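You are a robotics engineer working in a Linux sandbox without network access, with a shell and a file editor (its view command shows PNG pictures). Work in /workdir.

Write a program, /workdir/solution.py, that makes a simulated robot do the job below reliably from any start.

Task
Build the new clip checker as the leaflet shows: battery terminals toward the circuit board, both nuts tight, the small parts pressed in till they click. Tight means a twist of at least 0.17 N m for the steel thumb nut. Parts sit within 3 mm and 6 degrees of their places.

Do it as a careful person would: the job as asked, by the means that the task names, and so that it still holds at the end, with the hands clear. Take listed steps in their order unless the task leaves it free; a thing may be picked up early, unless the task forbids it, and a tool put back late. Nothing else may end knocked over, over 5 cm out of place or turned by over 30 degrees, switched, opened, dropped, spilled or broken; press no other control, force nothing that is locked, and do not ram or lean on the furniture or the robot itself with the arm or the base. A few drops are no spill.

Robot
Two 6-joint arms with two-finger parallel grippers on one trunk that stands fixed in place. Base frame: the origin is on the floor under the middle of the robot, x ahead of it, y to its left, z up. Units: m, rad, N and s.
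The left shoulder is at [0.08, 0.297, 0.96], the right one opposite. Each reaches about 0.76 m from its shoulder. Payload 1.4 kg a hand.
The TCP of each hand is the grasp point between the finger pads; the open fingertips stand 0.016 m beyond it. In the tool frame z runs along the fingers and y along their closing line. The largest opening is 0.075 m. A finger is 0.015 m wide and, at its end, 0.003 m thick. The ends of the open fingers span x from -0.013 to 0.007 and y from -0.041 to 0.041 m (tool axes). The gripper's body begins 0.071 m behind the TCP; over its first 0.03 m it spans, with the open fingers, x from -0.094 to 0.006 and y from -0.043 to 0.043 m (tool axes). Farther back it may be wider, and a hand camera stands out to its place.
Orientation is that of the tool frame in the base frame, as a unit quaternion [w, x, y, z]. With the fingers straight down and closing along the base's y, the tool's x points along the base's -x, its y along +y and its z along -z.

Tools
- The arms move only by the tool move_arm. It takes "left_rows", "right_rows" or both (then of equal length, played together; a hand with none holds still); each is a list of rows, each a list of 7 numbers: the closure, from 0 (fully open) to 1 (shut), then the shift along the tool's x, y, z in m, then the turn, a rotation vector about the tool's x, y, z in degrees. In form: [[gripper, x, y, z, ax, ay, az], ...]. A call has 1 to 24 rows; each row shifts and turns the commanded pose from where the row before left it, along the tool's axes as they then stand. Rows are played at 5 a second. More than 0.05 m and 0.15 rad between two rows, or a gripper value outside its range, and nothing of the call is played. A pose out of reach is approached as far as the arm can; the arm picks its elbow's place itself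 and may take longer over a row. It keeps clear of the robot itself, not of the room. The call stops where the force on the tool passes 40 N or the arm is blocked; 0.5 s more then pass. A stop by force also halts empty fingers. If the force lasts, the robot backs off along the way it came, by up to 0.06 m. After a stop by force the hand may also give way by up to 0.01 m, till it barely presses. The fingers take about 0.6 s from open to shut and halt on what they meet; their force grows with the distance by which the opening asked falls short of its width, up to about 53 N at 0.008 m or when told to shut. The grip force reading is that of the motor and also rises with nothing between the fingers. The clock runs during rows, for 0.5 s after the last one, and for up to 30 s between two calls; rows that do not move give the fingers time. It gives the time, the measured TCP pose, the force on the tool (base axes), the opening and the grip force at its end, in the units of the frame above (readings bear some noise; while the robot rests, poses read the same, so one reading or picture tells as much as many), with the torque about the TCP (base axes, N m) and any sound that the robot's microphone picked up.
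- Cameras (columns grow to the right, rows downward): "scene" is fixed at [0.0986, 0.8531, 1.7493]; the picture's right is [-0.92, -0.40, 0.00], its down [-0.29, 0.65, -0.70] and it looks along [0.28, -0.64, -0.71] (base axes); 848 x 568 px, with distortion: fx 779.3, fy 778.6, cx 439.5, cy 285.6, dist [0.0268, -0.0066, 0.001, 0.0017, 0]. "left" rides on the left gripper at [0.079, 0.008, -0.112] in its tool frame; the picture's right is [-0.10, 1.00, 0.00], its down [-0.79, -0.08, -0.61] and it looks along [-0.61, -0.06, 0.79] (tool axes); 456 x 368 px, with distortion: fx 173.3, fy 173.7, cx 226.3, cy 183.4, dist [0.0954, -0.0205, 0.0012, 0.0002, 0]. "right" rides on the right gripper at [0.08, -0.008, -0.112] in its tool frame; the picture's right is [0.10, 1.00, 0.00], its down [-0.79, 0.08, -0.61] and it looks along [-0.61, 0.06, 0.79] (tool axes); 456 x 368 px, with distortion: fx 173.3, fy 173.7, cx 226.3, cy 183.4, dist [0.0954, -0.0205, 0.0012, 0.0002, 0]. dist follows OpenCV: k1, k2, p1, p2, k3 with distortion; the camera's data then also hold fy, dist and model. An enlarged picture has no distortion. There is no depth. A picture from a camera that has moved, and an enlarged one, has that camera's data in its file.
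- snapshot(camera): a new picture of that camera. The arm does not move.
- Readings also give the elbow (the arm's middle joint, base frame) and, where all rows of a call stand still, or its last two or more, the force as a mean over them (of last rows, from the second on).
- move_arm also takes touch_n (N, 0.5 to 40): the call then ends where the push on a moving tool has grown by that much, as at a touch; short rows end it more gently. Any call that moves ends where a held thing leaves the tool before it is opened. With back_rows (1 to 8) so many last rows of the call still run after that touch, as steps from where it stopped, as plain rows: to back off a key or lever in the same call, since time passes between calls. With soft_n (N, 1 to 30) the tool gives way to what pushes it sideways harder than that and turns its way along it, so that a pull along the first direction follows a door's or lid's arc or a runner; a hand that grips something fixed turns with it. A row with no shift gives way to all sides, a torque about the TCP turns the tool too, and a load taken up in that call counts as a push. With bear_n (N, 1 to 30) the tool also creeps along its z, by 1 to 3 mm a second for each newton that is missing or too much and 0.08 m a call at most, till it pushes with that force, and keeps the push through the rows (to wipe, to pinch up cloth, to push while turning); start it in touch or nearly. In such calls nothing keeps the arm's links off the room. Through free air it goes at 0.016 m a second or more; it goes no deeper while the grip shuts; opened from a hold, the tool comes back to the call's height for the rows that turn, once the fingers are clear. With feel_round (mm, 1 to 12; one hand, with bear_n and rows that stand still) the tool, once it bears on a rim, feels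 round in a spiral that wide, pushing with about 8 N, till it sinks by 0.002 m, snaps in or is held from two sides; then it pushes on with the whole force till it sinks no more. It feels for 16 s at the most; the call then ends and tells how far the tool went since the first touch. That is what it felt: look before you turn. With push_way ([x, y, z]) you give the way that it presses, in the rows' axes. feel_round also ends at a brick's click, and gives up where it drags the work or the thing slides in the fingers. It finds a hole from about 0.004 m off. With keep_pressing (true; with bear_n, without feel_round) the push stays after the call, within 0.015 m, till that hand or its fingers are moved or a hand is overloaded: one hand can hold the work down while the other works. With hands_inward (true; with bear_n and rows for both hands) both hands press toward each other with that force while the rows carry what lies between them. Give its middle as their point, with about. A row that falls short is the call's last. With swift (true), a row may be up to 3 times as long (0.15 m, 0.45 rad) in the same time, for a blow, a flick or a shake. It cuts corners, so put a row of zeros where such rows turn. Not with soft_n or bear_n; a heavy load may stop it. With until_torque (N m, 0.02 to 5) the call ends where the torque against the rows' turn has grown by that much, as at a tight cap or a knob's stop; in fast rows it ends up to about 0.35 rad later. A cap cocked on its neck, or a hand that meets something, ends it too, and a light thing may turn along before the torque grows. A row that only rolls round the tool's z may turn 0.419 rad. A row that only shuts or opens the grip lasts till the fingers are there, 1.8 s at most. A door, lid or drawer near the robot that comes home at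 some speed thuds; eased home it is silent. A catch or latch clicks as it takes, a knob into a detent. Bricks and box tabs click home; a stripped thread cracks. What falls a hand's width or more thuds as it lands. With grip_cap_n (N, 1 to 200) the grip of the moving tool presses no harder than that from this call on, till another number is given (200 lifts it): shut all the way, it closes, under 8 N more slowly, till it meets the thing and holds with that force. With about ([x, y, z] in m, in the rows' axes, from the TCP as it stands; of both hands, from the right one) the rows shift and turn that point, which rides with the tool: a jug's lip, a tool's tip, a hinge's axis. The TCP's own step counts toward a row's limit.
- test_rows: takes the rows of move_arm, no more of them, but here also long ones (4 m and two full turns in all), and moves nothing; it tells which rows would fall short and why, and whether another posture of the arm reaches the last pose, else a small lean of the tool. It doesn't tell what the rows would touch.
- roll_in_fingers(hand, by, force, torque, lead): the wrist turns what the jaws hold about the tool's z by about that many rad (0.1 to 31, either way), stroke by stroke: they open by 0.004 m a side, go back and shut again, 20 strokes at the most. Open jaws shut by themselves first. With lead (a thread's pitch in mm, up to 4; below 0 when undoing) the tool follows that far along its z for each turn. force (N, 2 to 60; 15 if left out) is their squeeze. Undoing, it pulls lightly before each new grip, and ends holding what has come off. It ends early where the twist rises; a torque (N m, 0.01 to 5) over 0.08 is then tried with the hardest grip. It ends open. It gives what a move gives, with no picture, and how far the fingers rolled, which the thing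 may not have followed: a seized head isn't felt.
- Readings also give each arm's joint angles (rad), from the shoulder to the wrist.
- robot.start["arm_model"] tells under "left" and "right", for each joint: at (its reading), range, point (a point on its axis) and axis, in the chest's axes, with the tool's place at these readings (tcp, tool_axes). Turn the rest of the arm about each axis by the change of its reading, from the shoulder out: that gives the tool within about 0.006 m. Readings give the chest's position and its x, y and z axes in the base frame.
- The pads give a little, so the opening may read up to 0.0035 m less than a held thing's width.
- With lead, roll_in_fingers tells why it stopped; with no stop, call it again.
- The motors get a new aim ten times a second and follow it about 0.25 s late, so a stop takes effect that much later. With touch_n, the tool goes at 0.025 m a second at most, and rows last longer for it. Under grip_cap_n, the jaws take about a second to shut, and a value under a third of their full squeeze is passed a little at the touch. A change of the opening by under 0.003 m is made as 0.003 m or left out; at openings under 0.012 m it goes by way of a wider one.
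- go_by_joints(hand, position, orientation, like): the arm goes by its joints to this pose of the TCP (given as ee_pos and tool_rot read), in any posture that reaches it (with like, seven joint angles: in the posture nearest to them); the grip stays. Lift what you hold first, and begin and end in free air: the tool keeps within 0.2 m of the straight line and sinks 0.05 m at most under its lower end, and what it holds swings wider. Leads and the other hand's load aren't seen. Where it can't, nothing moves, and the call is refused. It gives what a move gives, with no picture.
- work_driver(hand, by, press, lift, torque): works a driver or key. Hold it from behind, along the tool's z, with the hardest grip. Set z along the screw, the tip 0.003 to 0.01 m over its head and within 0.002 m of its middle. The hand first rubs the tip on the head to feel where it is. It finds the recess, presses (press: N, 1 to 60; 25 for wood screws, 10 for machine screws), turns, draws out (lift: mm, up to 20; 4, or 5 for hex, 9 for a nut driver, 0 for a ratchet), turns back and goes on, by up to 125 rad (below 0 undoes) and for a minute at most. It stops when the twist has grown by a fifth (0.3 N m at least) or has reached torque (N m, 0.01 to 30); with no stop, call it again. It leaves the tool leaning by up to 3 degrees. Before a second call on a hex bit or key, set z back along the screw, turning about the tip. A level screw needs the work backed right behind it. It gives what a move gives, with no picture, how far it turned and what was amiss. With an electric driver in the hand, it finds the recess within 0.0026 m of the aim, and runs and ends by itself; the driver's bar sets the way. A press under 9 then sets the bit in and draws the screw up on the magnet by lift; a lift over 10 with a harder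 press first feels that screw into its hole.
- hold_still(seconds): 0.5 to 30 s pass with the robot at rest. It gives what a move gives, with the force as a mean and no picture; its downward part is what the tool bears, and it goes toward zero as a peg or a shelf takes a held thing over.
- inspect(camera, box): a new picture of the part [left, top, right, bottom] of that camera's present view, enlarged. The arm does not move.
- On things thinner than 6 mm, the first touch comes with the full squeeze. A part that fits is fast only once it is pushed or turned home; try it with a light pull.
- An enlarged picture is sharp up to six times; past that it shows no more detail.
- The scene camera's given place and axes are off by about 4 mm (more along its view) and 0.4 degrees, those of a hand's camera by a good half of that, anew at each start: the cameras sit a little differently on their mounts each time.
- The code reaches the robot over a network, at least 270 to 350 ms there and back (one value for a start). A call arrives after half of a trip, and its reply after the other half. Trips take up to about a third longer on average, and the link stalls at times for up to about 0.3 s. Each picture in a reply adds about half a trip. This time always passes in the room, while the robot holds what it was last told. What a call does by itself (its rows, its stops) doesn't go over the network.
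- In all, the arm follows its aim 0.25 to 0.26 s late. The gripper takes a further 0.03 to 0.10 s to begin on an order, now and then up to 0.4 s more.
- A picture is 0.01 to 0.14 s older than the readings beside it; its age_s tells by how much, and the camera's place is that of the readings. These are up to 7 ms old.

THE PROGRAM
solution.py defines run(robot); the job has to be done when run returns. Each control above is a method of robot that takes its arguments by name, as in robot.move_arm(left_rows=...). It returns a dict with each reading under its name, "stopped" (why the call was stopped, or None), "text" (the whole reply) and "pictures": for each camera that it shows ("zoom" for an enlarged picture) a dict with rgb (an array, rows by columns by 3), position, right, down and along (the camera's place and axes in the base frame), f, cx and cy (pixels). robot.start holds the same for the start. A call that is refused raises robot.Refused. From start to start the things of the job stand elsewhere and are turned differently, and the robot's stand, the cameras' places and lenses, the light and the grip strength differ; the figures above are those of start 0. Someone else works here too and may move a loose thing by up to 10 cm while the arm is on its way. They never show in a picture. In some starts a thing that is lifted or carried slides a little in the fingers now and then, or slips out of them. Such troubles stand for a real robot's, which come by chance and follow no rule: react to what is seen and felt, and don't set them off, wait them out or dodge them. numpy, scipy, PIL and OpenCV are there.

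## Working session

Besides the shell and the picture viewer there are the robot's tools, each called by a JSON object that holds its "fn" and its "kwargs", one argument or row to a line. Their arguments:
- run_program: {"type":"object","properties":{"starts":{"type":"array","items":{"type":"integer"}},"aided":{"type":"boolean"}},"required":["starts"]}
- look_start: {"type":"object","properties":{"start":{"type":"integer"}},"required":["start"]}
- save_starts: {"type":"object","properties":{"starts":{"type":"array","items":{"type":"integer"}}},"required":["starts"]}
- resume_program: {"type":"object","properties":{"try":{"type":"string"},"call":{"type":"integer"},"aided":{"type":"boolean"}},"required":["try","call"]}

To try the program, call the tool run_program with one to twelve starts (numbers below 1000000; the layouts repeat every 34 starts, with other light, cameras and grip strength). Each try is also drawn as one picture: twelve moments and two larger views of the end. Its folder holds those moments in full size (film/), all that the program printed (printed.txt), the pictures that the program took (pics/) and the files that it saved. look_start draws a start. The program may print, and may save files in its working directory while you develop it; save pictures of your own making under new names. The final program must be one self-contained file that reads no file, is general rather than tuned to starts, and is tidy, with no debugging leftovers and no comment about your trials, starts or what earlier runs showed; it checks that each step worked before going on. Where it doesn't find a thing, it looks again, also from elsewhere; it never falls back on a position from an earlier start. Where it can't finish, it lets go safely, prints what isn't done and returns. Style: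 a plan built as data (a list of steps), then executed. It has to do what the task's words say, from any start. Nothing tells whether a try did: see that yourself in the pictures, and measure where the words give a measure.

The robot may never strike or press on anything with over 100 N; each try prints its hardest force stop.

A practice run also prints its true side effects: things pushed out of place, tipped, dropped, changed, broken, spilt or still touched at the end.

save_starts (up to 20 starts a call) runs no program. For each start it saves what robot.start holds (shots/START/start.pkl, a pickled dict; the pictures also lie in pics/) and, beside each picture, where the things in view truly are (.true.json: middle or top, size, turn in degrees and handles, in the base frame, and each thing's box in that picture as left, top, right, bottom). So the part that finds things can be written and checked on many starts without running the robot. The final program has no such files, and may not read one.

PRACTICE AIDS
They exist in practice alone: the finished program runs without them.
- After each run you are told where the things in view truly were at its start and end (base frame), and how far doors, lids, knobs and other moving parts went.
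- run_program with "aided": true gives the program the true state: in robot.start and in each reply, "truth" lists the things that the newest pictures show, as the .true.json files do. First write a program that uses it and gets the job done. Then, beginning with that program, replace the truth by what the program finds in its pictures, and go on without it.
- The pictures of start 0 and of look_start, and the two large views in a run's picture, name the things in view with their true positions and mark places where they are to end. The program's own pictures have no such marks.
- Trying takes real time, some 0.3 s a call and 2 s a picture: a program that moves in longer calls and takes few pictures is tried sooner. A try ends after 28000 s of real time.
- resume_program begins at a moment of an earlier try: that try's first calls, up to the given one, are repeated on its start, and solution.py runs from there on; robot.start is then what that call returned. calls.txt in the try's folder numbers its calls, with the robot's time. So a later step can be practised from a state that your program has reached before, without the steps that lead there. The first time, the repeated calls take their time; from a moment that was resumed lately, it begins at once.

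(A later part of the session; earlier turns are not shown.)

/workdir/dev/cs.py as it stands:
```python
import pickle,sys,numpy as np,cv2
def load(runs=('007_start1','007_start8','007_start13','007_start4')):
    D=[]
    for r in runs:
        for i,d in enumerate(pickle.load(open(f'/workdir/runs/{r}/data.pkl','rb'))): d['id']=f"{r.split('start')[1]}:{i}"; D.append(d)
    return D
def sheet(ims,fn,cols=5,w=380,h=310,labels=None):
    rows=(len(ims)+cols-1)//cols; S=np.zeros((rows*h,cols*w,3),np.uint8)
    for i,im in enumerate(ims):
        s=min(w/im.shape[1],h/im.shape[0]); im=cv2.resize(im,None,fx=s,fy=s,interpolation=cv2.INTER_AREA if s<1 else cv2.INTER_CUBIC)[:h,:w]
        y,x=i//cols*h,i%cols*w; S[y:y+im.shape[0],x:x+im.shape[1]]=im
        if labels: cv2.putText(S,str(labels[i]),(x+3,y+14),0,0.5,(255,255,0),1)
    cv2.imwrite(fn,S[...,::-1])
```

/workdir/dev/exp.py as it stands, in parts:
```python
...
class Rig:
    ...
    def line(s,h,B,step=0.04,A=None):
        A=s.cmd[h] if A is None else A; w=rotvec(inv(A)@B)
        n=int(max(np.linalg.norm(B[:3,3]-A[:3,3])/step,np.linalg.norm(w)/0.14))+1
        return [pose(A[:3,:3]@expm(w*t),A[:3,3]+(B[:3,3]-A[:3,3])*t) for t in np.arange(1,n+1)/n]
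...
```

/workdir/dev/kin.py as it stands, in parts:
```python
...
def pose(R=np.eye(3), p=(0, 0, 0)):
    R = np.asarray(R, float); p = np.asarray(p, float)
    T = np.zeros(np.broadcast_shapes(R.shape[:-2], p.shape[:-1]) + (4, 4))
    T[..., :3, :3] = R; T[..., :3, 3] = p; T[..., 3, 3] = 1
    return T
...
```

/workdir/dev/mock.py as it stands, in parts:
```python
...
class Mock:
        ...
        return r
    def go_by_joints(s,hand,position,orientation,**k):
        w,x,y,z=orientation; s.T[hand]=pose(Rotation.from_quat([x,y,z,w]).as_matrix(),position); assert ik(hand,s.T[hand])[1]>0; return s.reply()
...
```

View /workdir/dev/p_a.png

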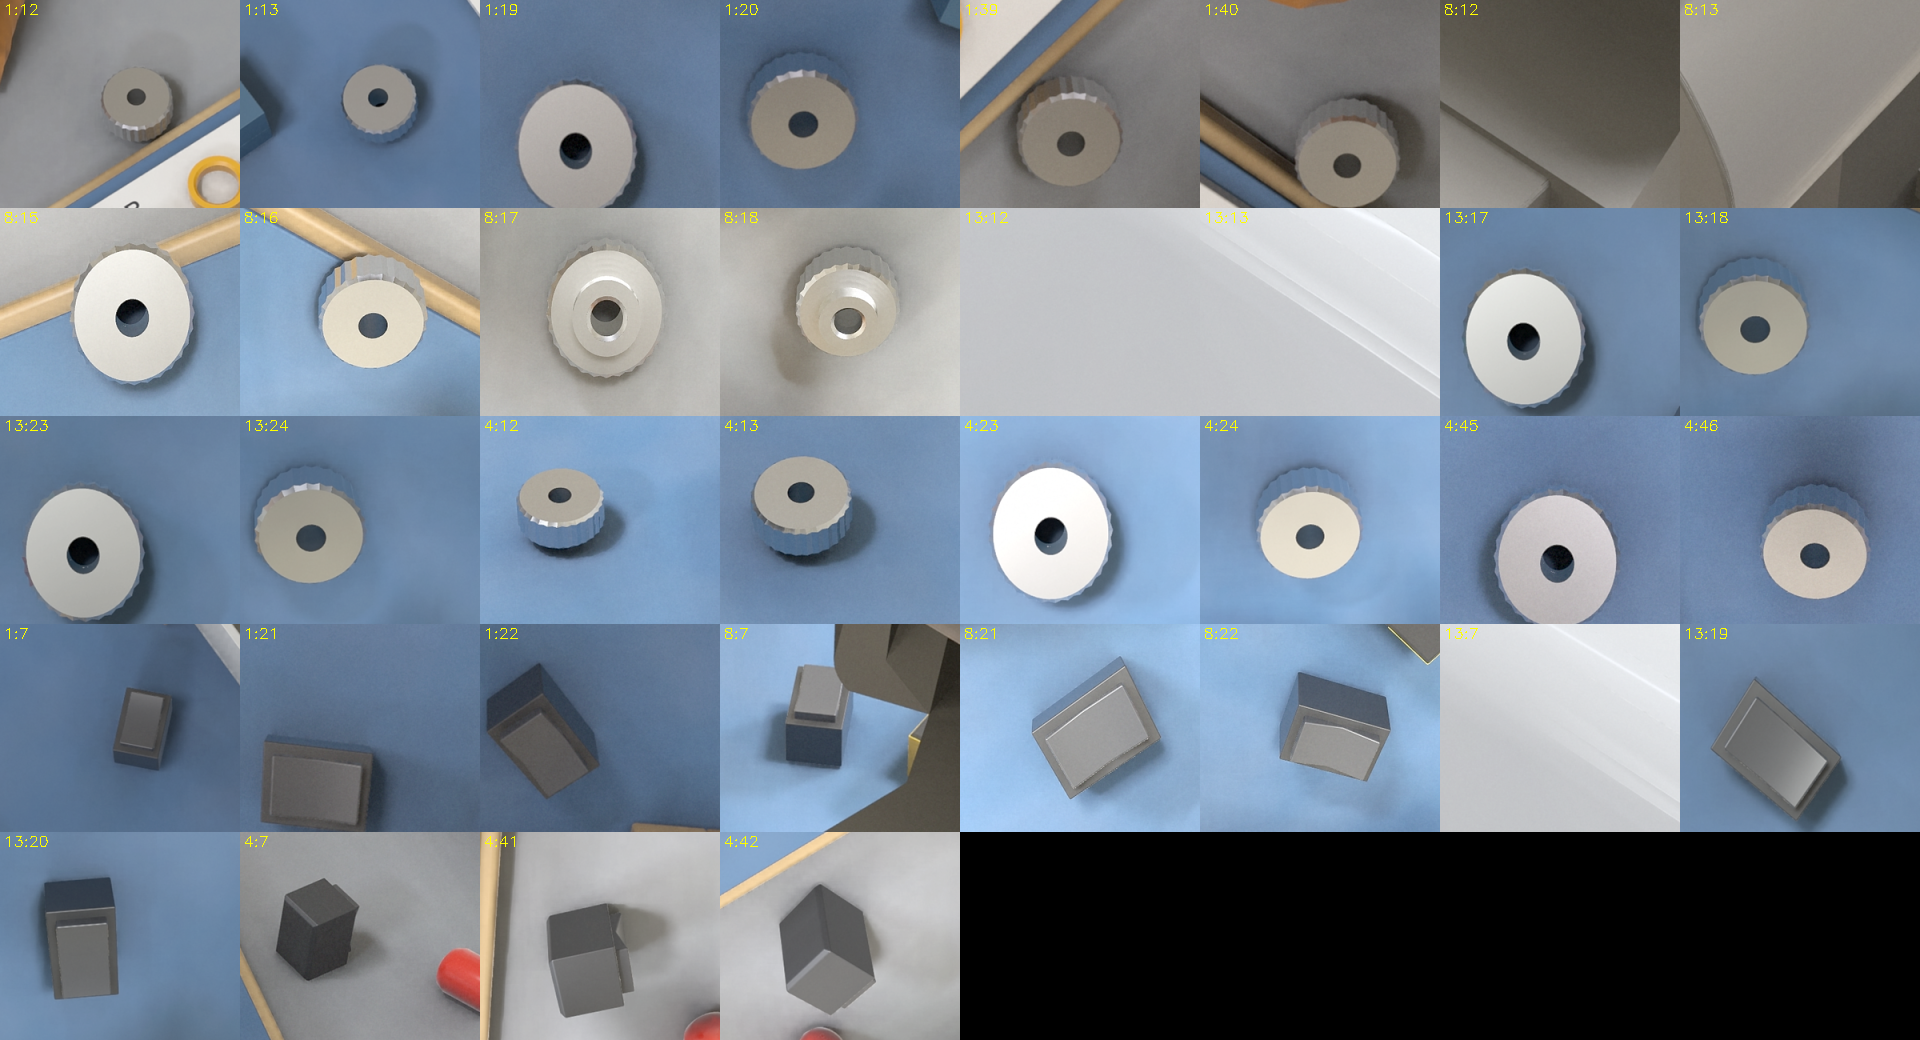

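View /workdir/dev/p_b.png

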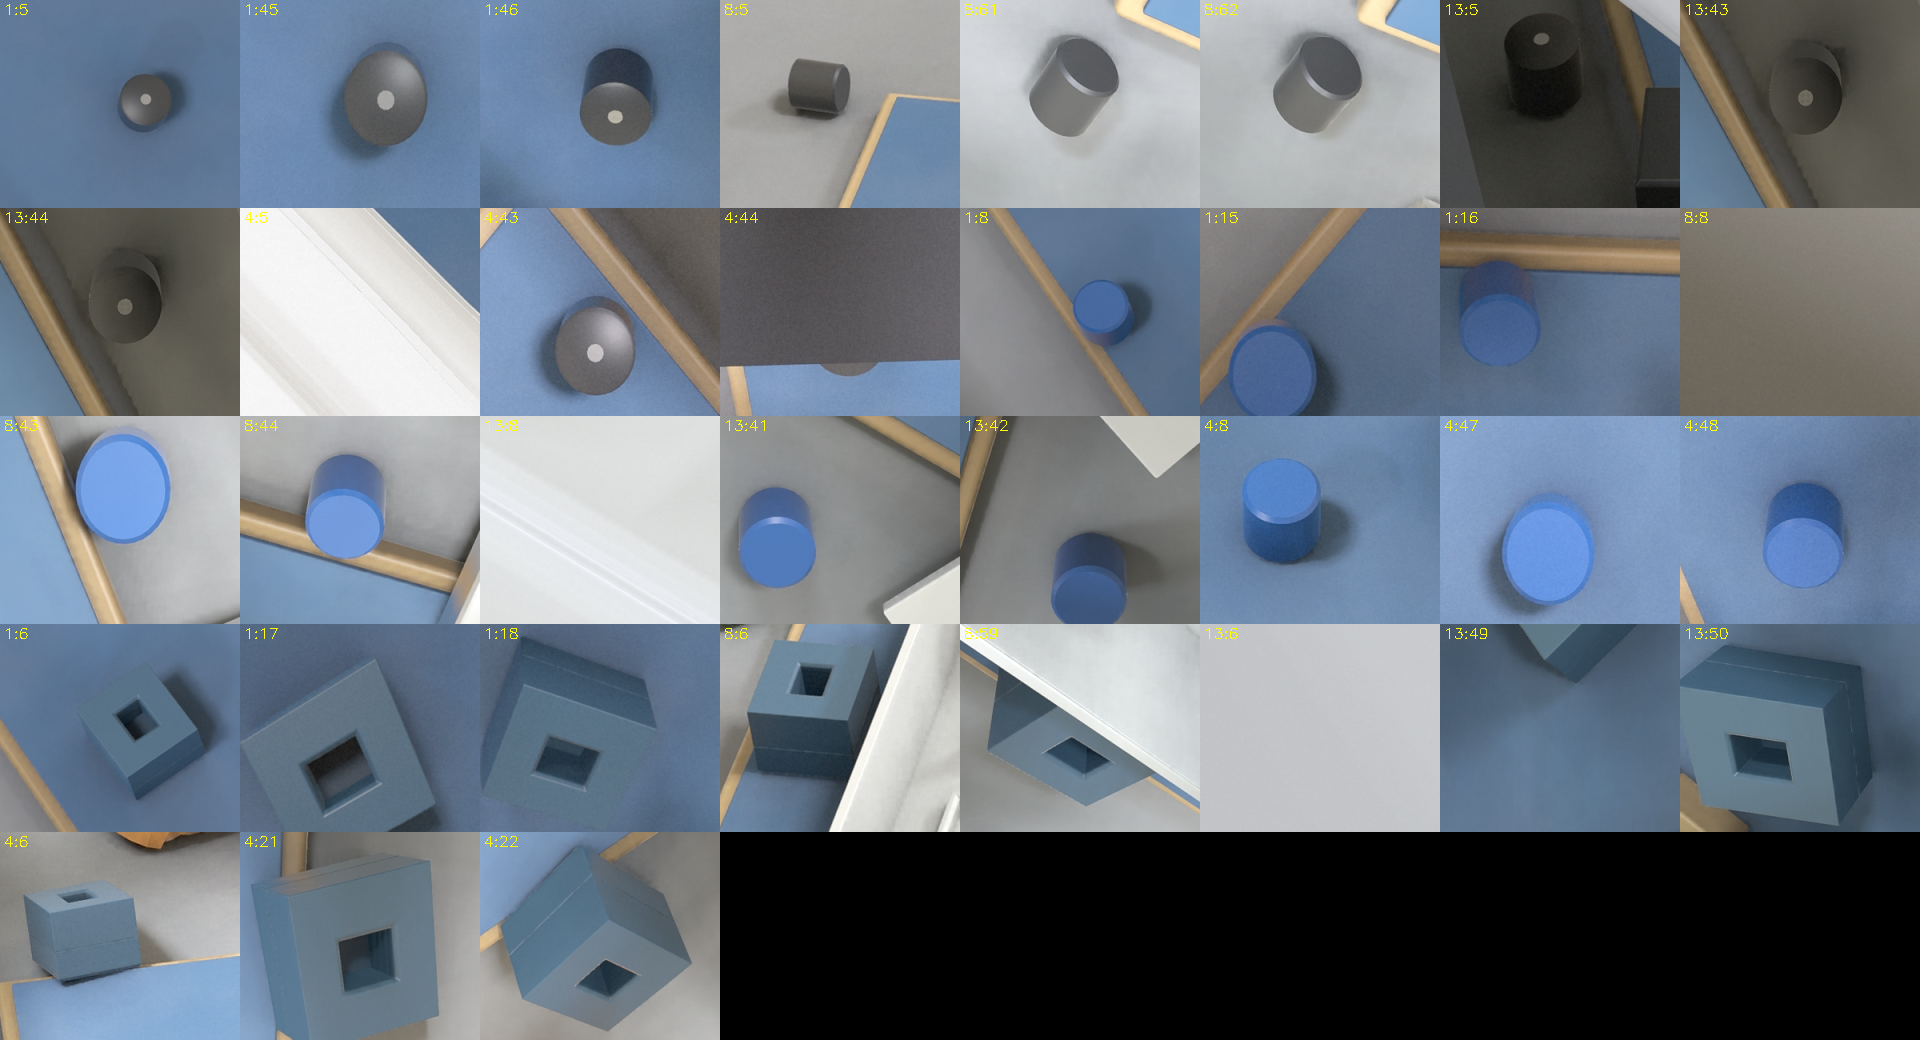

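View /workdir/dev/p_c.png

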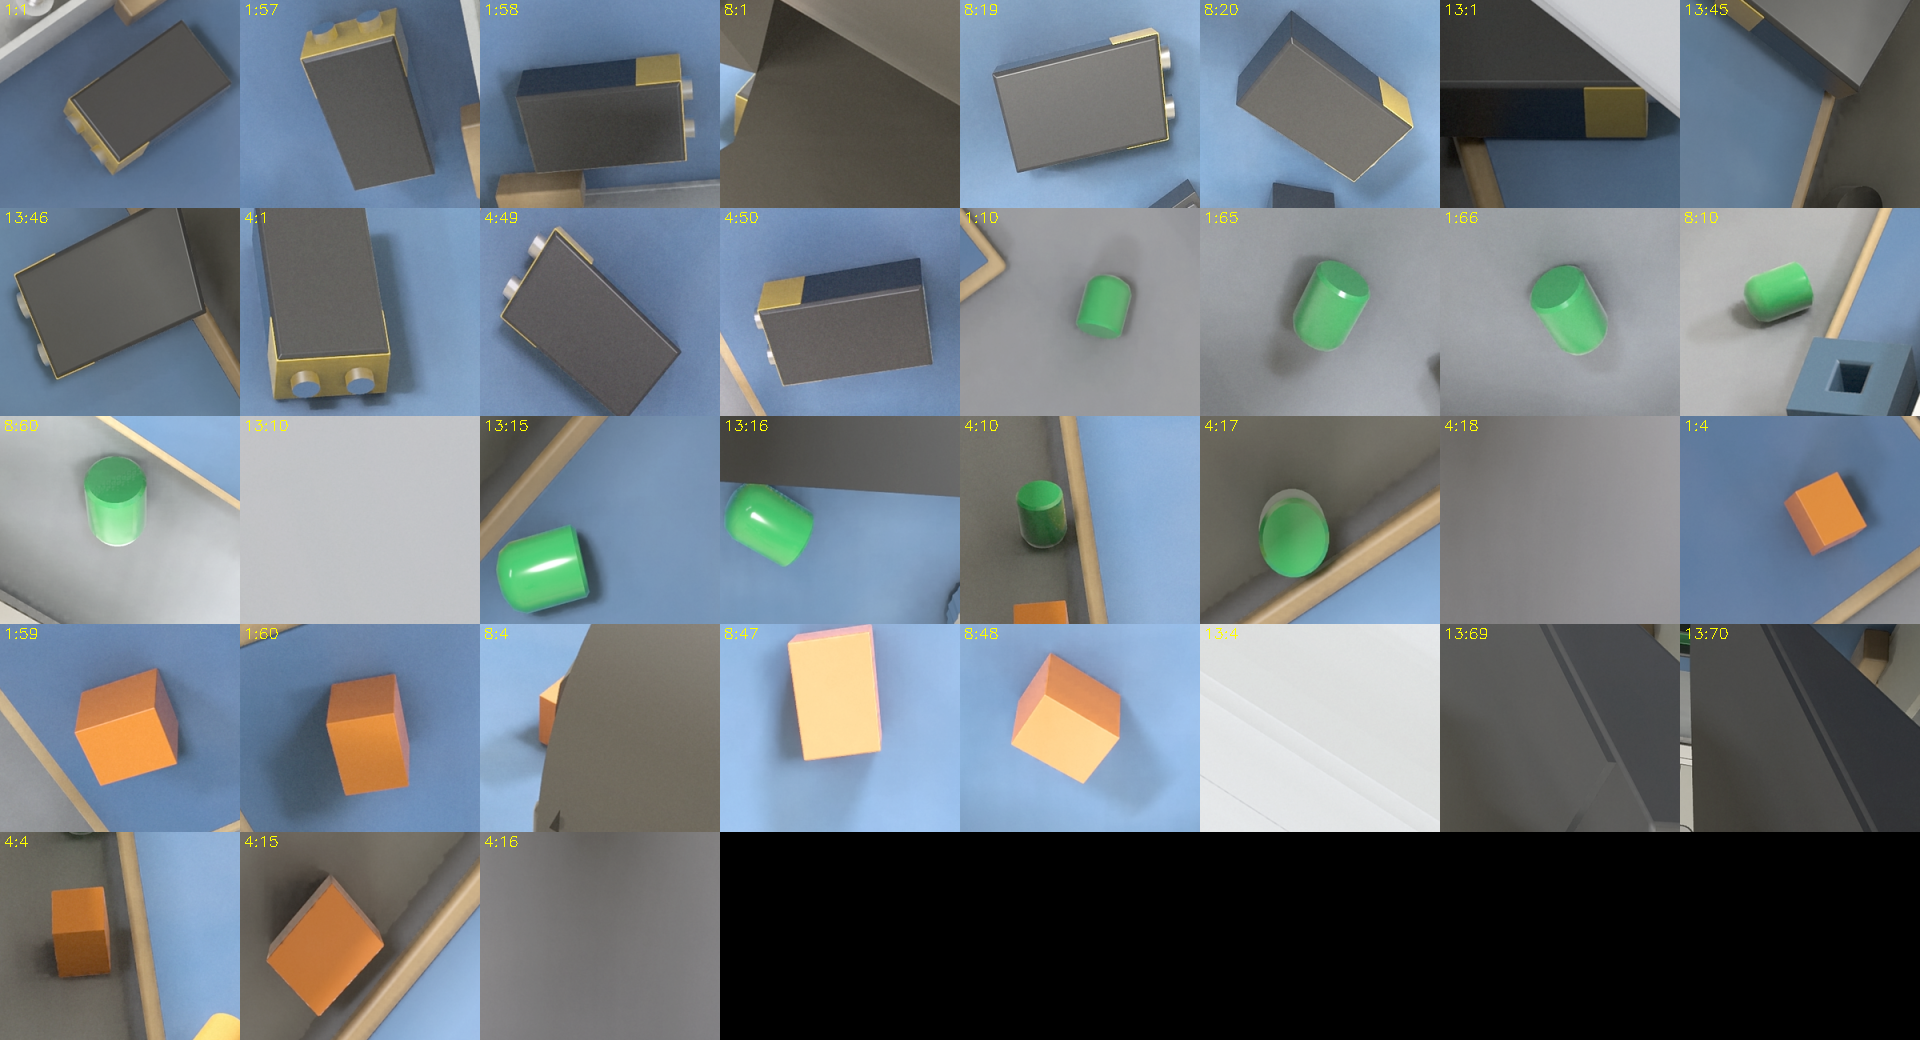

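```bash
cd /workdir; python3 - <<'E'
import sys;sys.path.insert(0,'dev')
from cs import *
D=load()
g=lambda im:(255*(im/255.)**0.8).astype(np.uint8)
L=[d for d in D if d['tag'] in('circuit board','checker panel','checker case') and d['cam']!='scene' and d['id'].split(':')[0] in ('1',)]
L=L[:14]+[d for d in D if d['tag']=='ballast block' and d['id'].split(':')[0] in ('1','4')]
sheet([g(d['rgb']) for d in L],'dev/p_d.png',cols=5,w=380,h=311,labels=[d['id'] for d in L])
E
```

```text
(no output)
```

View /workdir/dev/p_d.png

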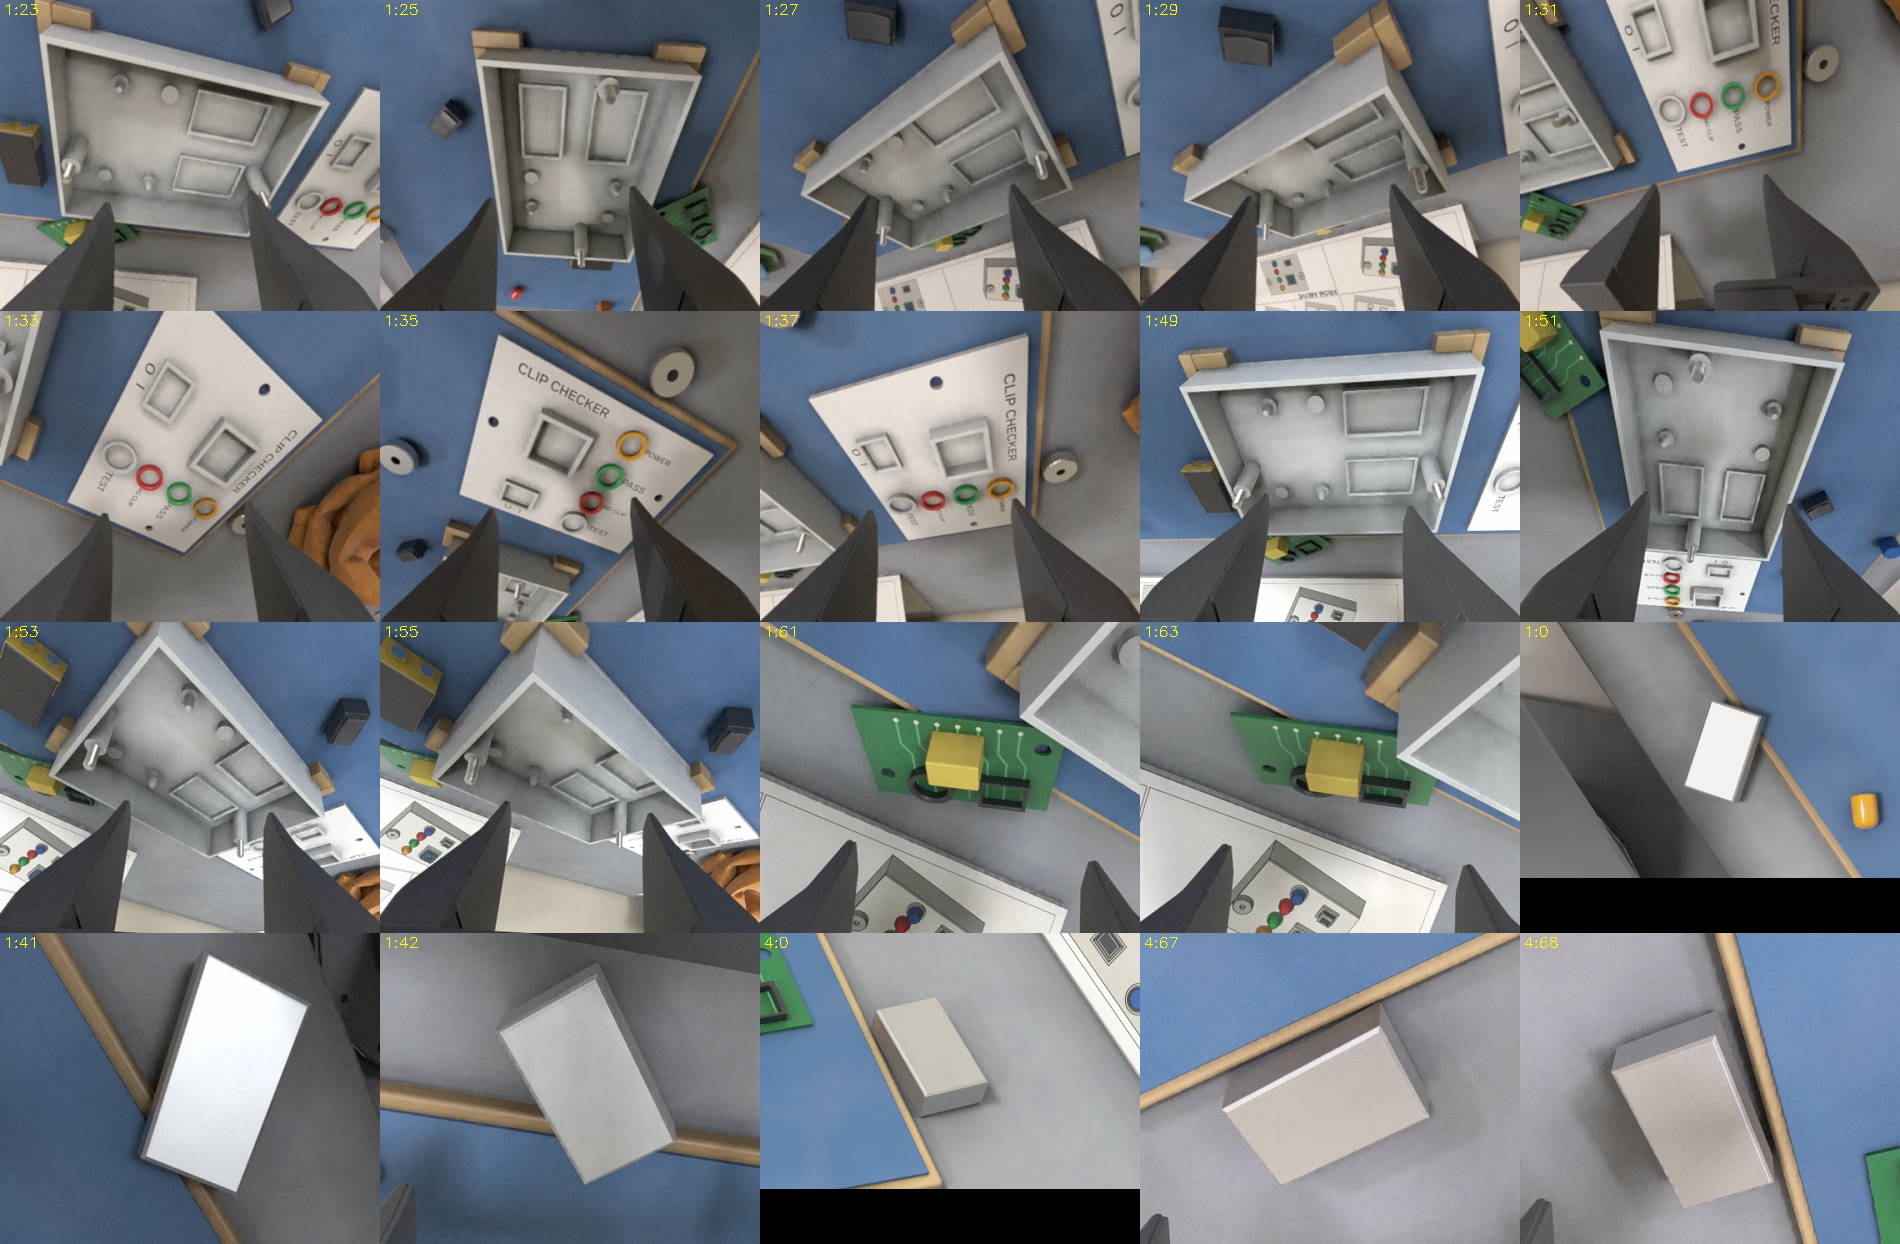

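```bash
cd /workdir
cat > dev/rect.py <<'E'
import sys;sys.path.insert(0,'/workdir/dev')
from cs import *; from kin import *
def K(d): return np.array([[d['f'],0,d['cx']],[0,d['f'],d['cy']],[0,0,1]])
def camT(d): return pose(np.c_[d['right'],d['down'],d['along']],d['position'])
def rectify(d,T,z,half,s=6,grid=10,C=None):
    C=camT(d) if C is None else C
    M=(inv(C)@T)[:3]; W,H=int(2*half[0]*s),int(2*half[1]*s)
    A=np.array([[1/s/1000,0,-half[0]/1000],[0,-1/s/1000,half[1]/1000],[0,0,z/1000],[0,0,1]])
    im=cv2.warpPerspective(d['rgb'],K(d)@M@A,(W,H),flags=cv2.WARP_INVERSE_MAP|cv2.INTER_CUBIC)
    im=(255*(im/255.)**0.8).astype(np.uint8); o=im.copy()
    for x in range(-int(half[0]//grid)*grid,int(half[0])+1,grid):
        cv2.line(o,(int((x+half[0])*s),0),(int((x+half[0])*s),H),(255,0,255),1); cv2.putText(im,str(x),(int((x+half[0])*s)+2,12),0,0.4,(255,255,0)); 
    for y in range(-int(half[1]//grid)*grid,int(half[1])+1,grid):
        cv2.line(o,(0,int((half[1]-y)*s)),(W,int((half[1]-y)*s)),(255,0,255),1); cv2.putText(im,str(y),(2,int((half[1]-y)*s)-2),0,0.4,(255,255,0))
    return cv2.addWeighted(im,0.75,o,0.25,0)
E
python3 - <<'E'
import sys;sys.path.insert(0,'dev')
from rect import *
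import json
def ld(n):
    d=json.load(open(f'runs/003_start1/pics/{n}_zoom.json')); d['rgb']=cv2.imread(f'runs/003_start1/pics/{n}_zoom.png')[...,::-1].copy(); return d
d=ld('005')
# rim corners clicked in the picture -> camera correction by PnP with unknown wall height handled afterwards
px=np.array([[156,192],[412,25],[664,349],[403,527]],float)
for h in (0.038,):
    P=np.array([[-.08,-.06,h],[-.08,.06,h],[.08,.06,h],[.08,-.06,h]])
    T=pose(rot(2,-np.pi/2),[0.457,0.03,0.75]); C=camT(d)
    from scipy.optimize import least_squares
    def f(x):
        T2=T@pose(rot(2,x[2]),[x[0],x[1],0]); v=(K(d)@(inv(C)@T2)[:3]@np.c_[P,np.ones(4)].T).T; return (v[:,:2]/v[:,2:]-px).ravel()
    r=least_squares(f,[0,0,0]); print(r.x,r.fun); x=r.x; T2=T@pose(rot(2,x[2]),[x[0],x[1],0])
a=rectify(d,T2,5,(85,65),s=5.5)
d=ld('006'); px=np.array([[107,299],[502,52],[710,317]],float); P=np.array([[-.08,.06,.003],[.08,.06,.003],[.08,-.06,.003]]); T=pose(np.eye(3),[0.472,0.213,0.75]);C=camT(d)
def f(x):
    T2=T@pose(rot(2,x[2]),[x[0],x[1],0]); v=(K(d)@(inv(C)@T2)[:3]@np.c_[P,np.ones(3)].T).T; return (v[:,:2]/v[:,2:]-px).ravel()
r=least_squares(f,[0,0,0]); print(r.x,r.fun); x=r.x; T2=T@pose(rot(2,x[2]),[x[0],x[1],0])
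b=rectify(d,T2,3,(85,65),s=5.5)
cv2.imwrite('dev/v.png',np.hstack([a,b])[...,::-1])
E
```

```text
[0.00263078 0.00532283 0.00288577] [-1.06229898e+00 -7.85705513e-01 -5.56743240e-04 -6.51441935e-01
  7.83265766e-01  1.99281305e-01  2.57279672e-01  1.07978950e+00]
[ 0.00516019 -0.00286745  0.00512851] [-0.71784328 -0.22252359 -0.16467811  0.26151108  0.87745504 -0.06925086]
```

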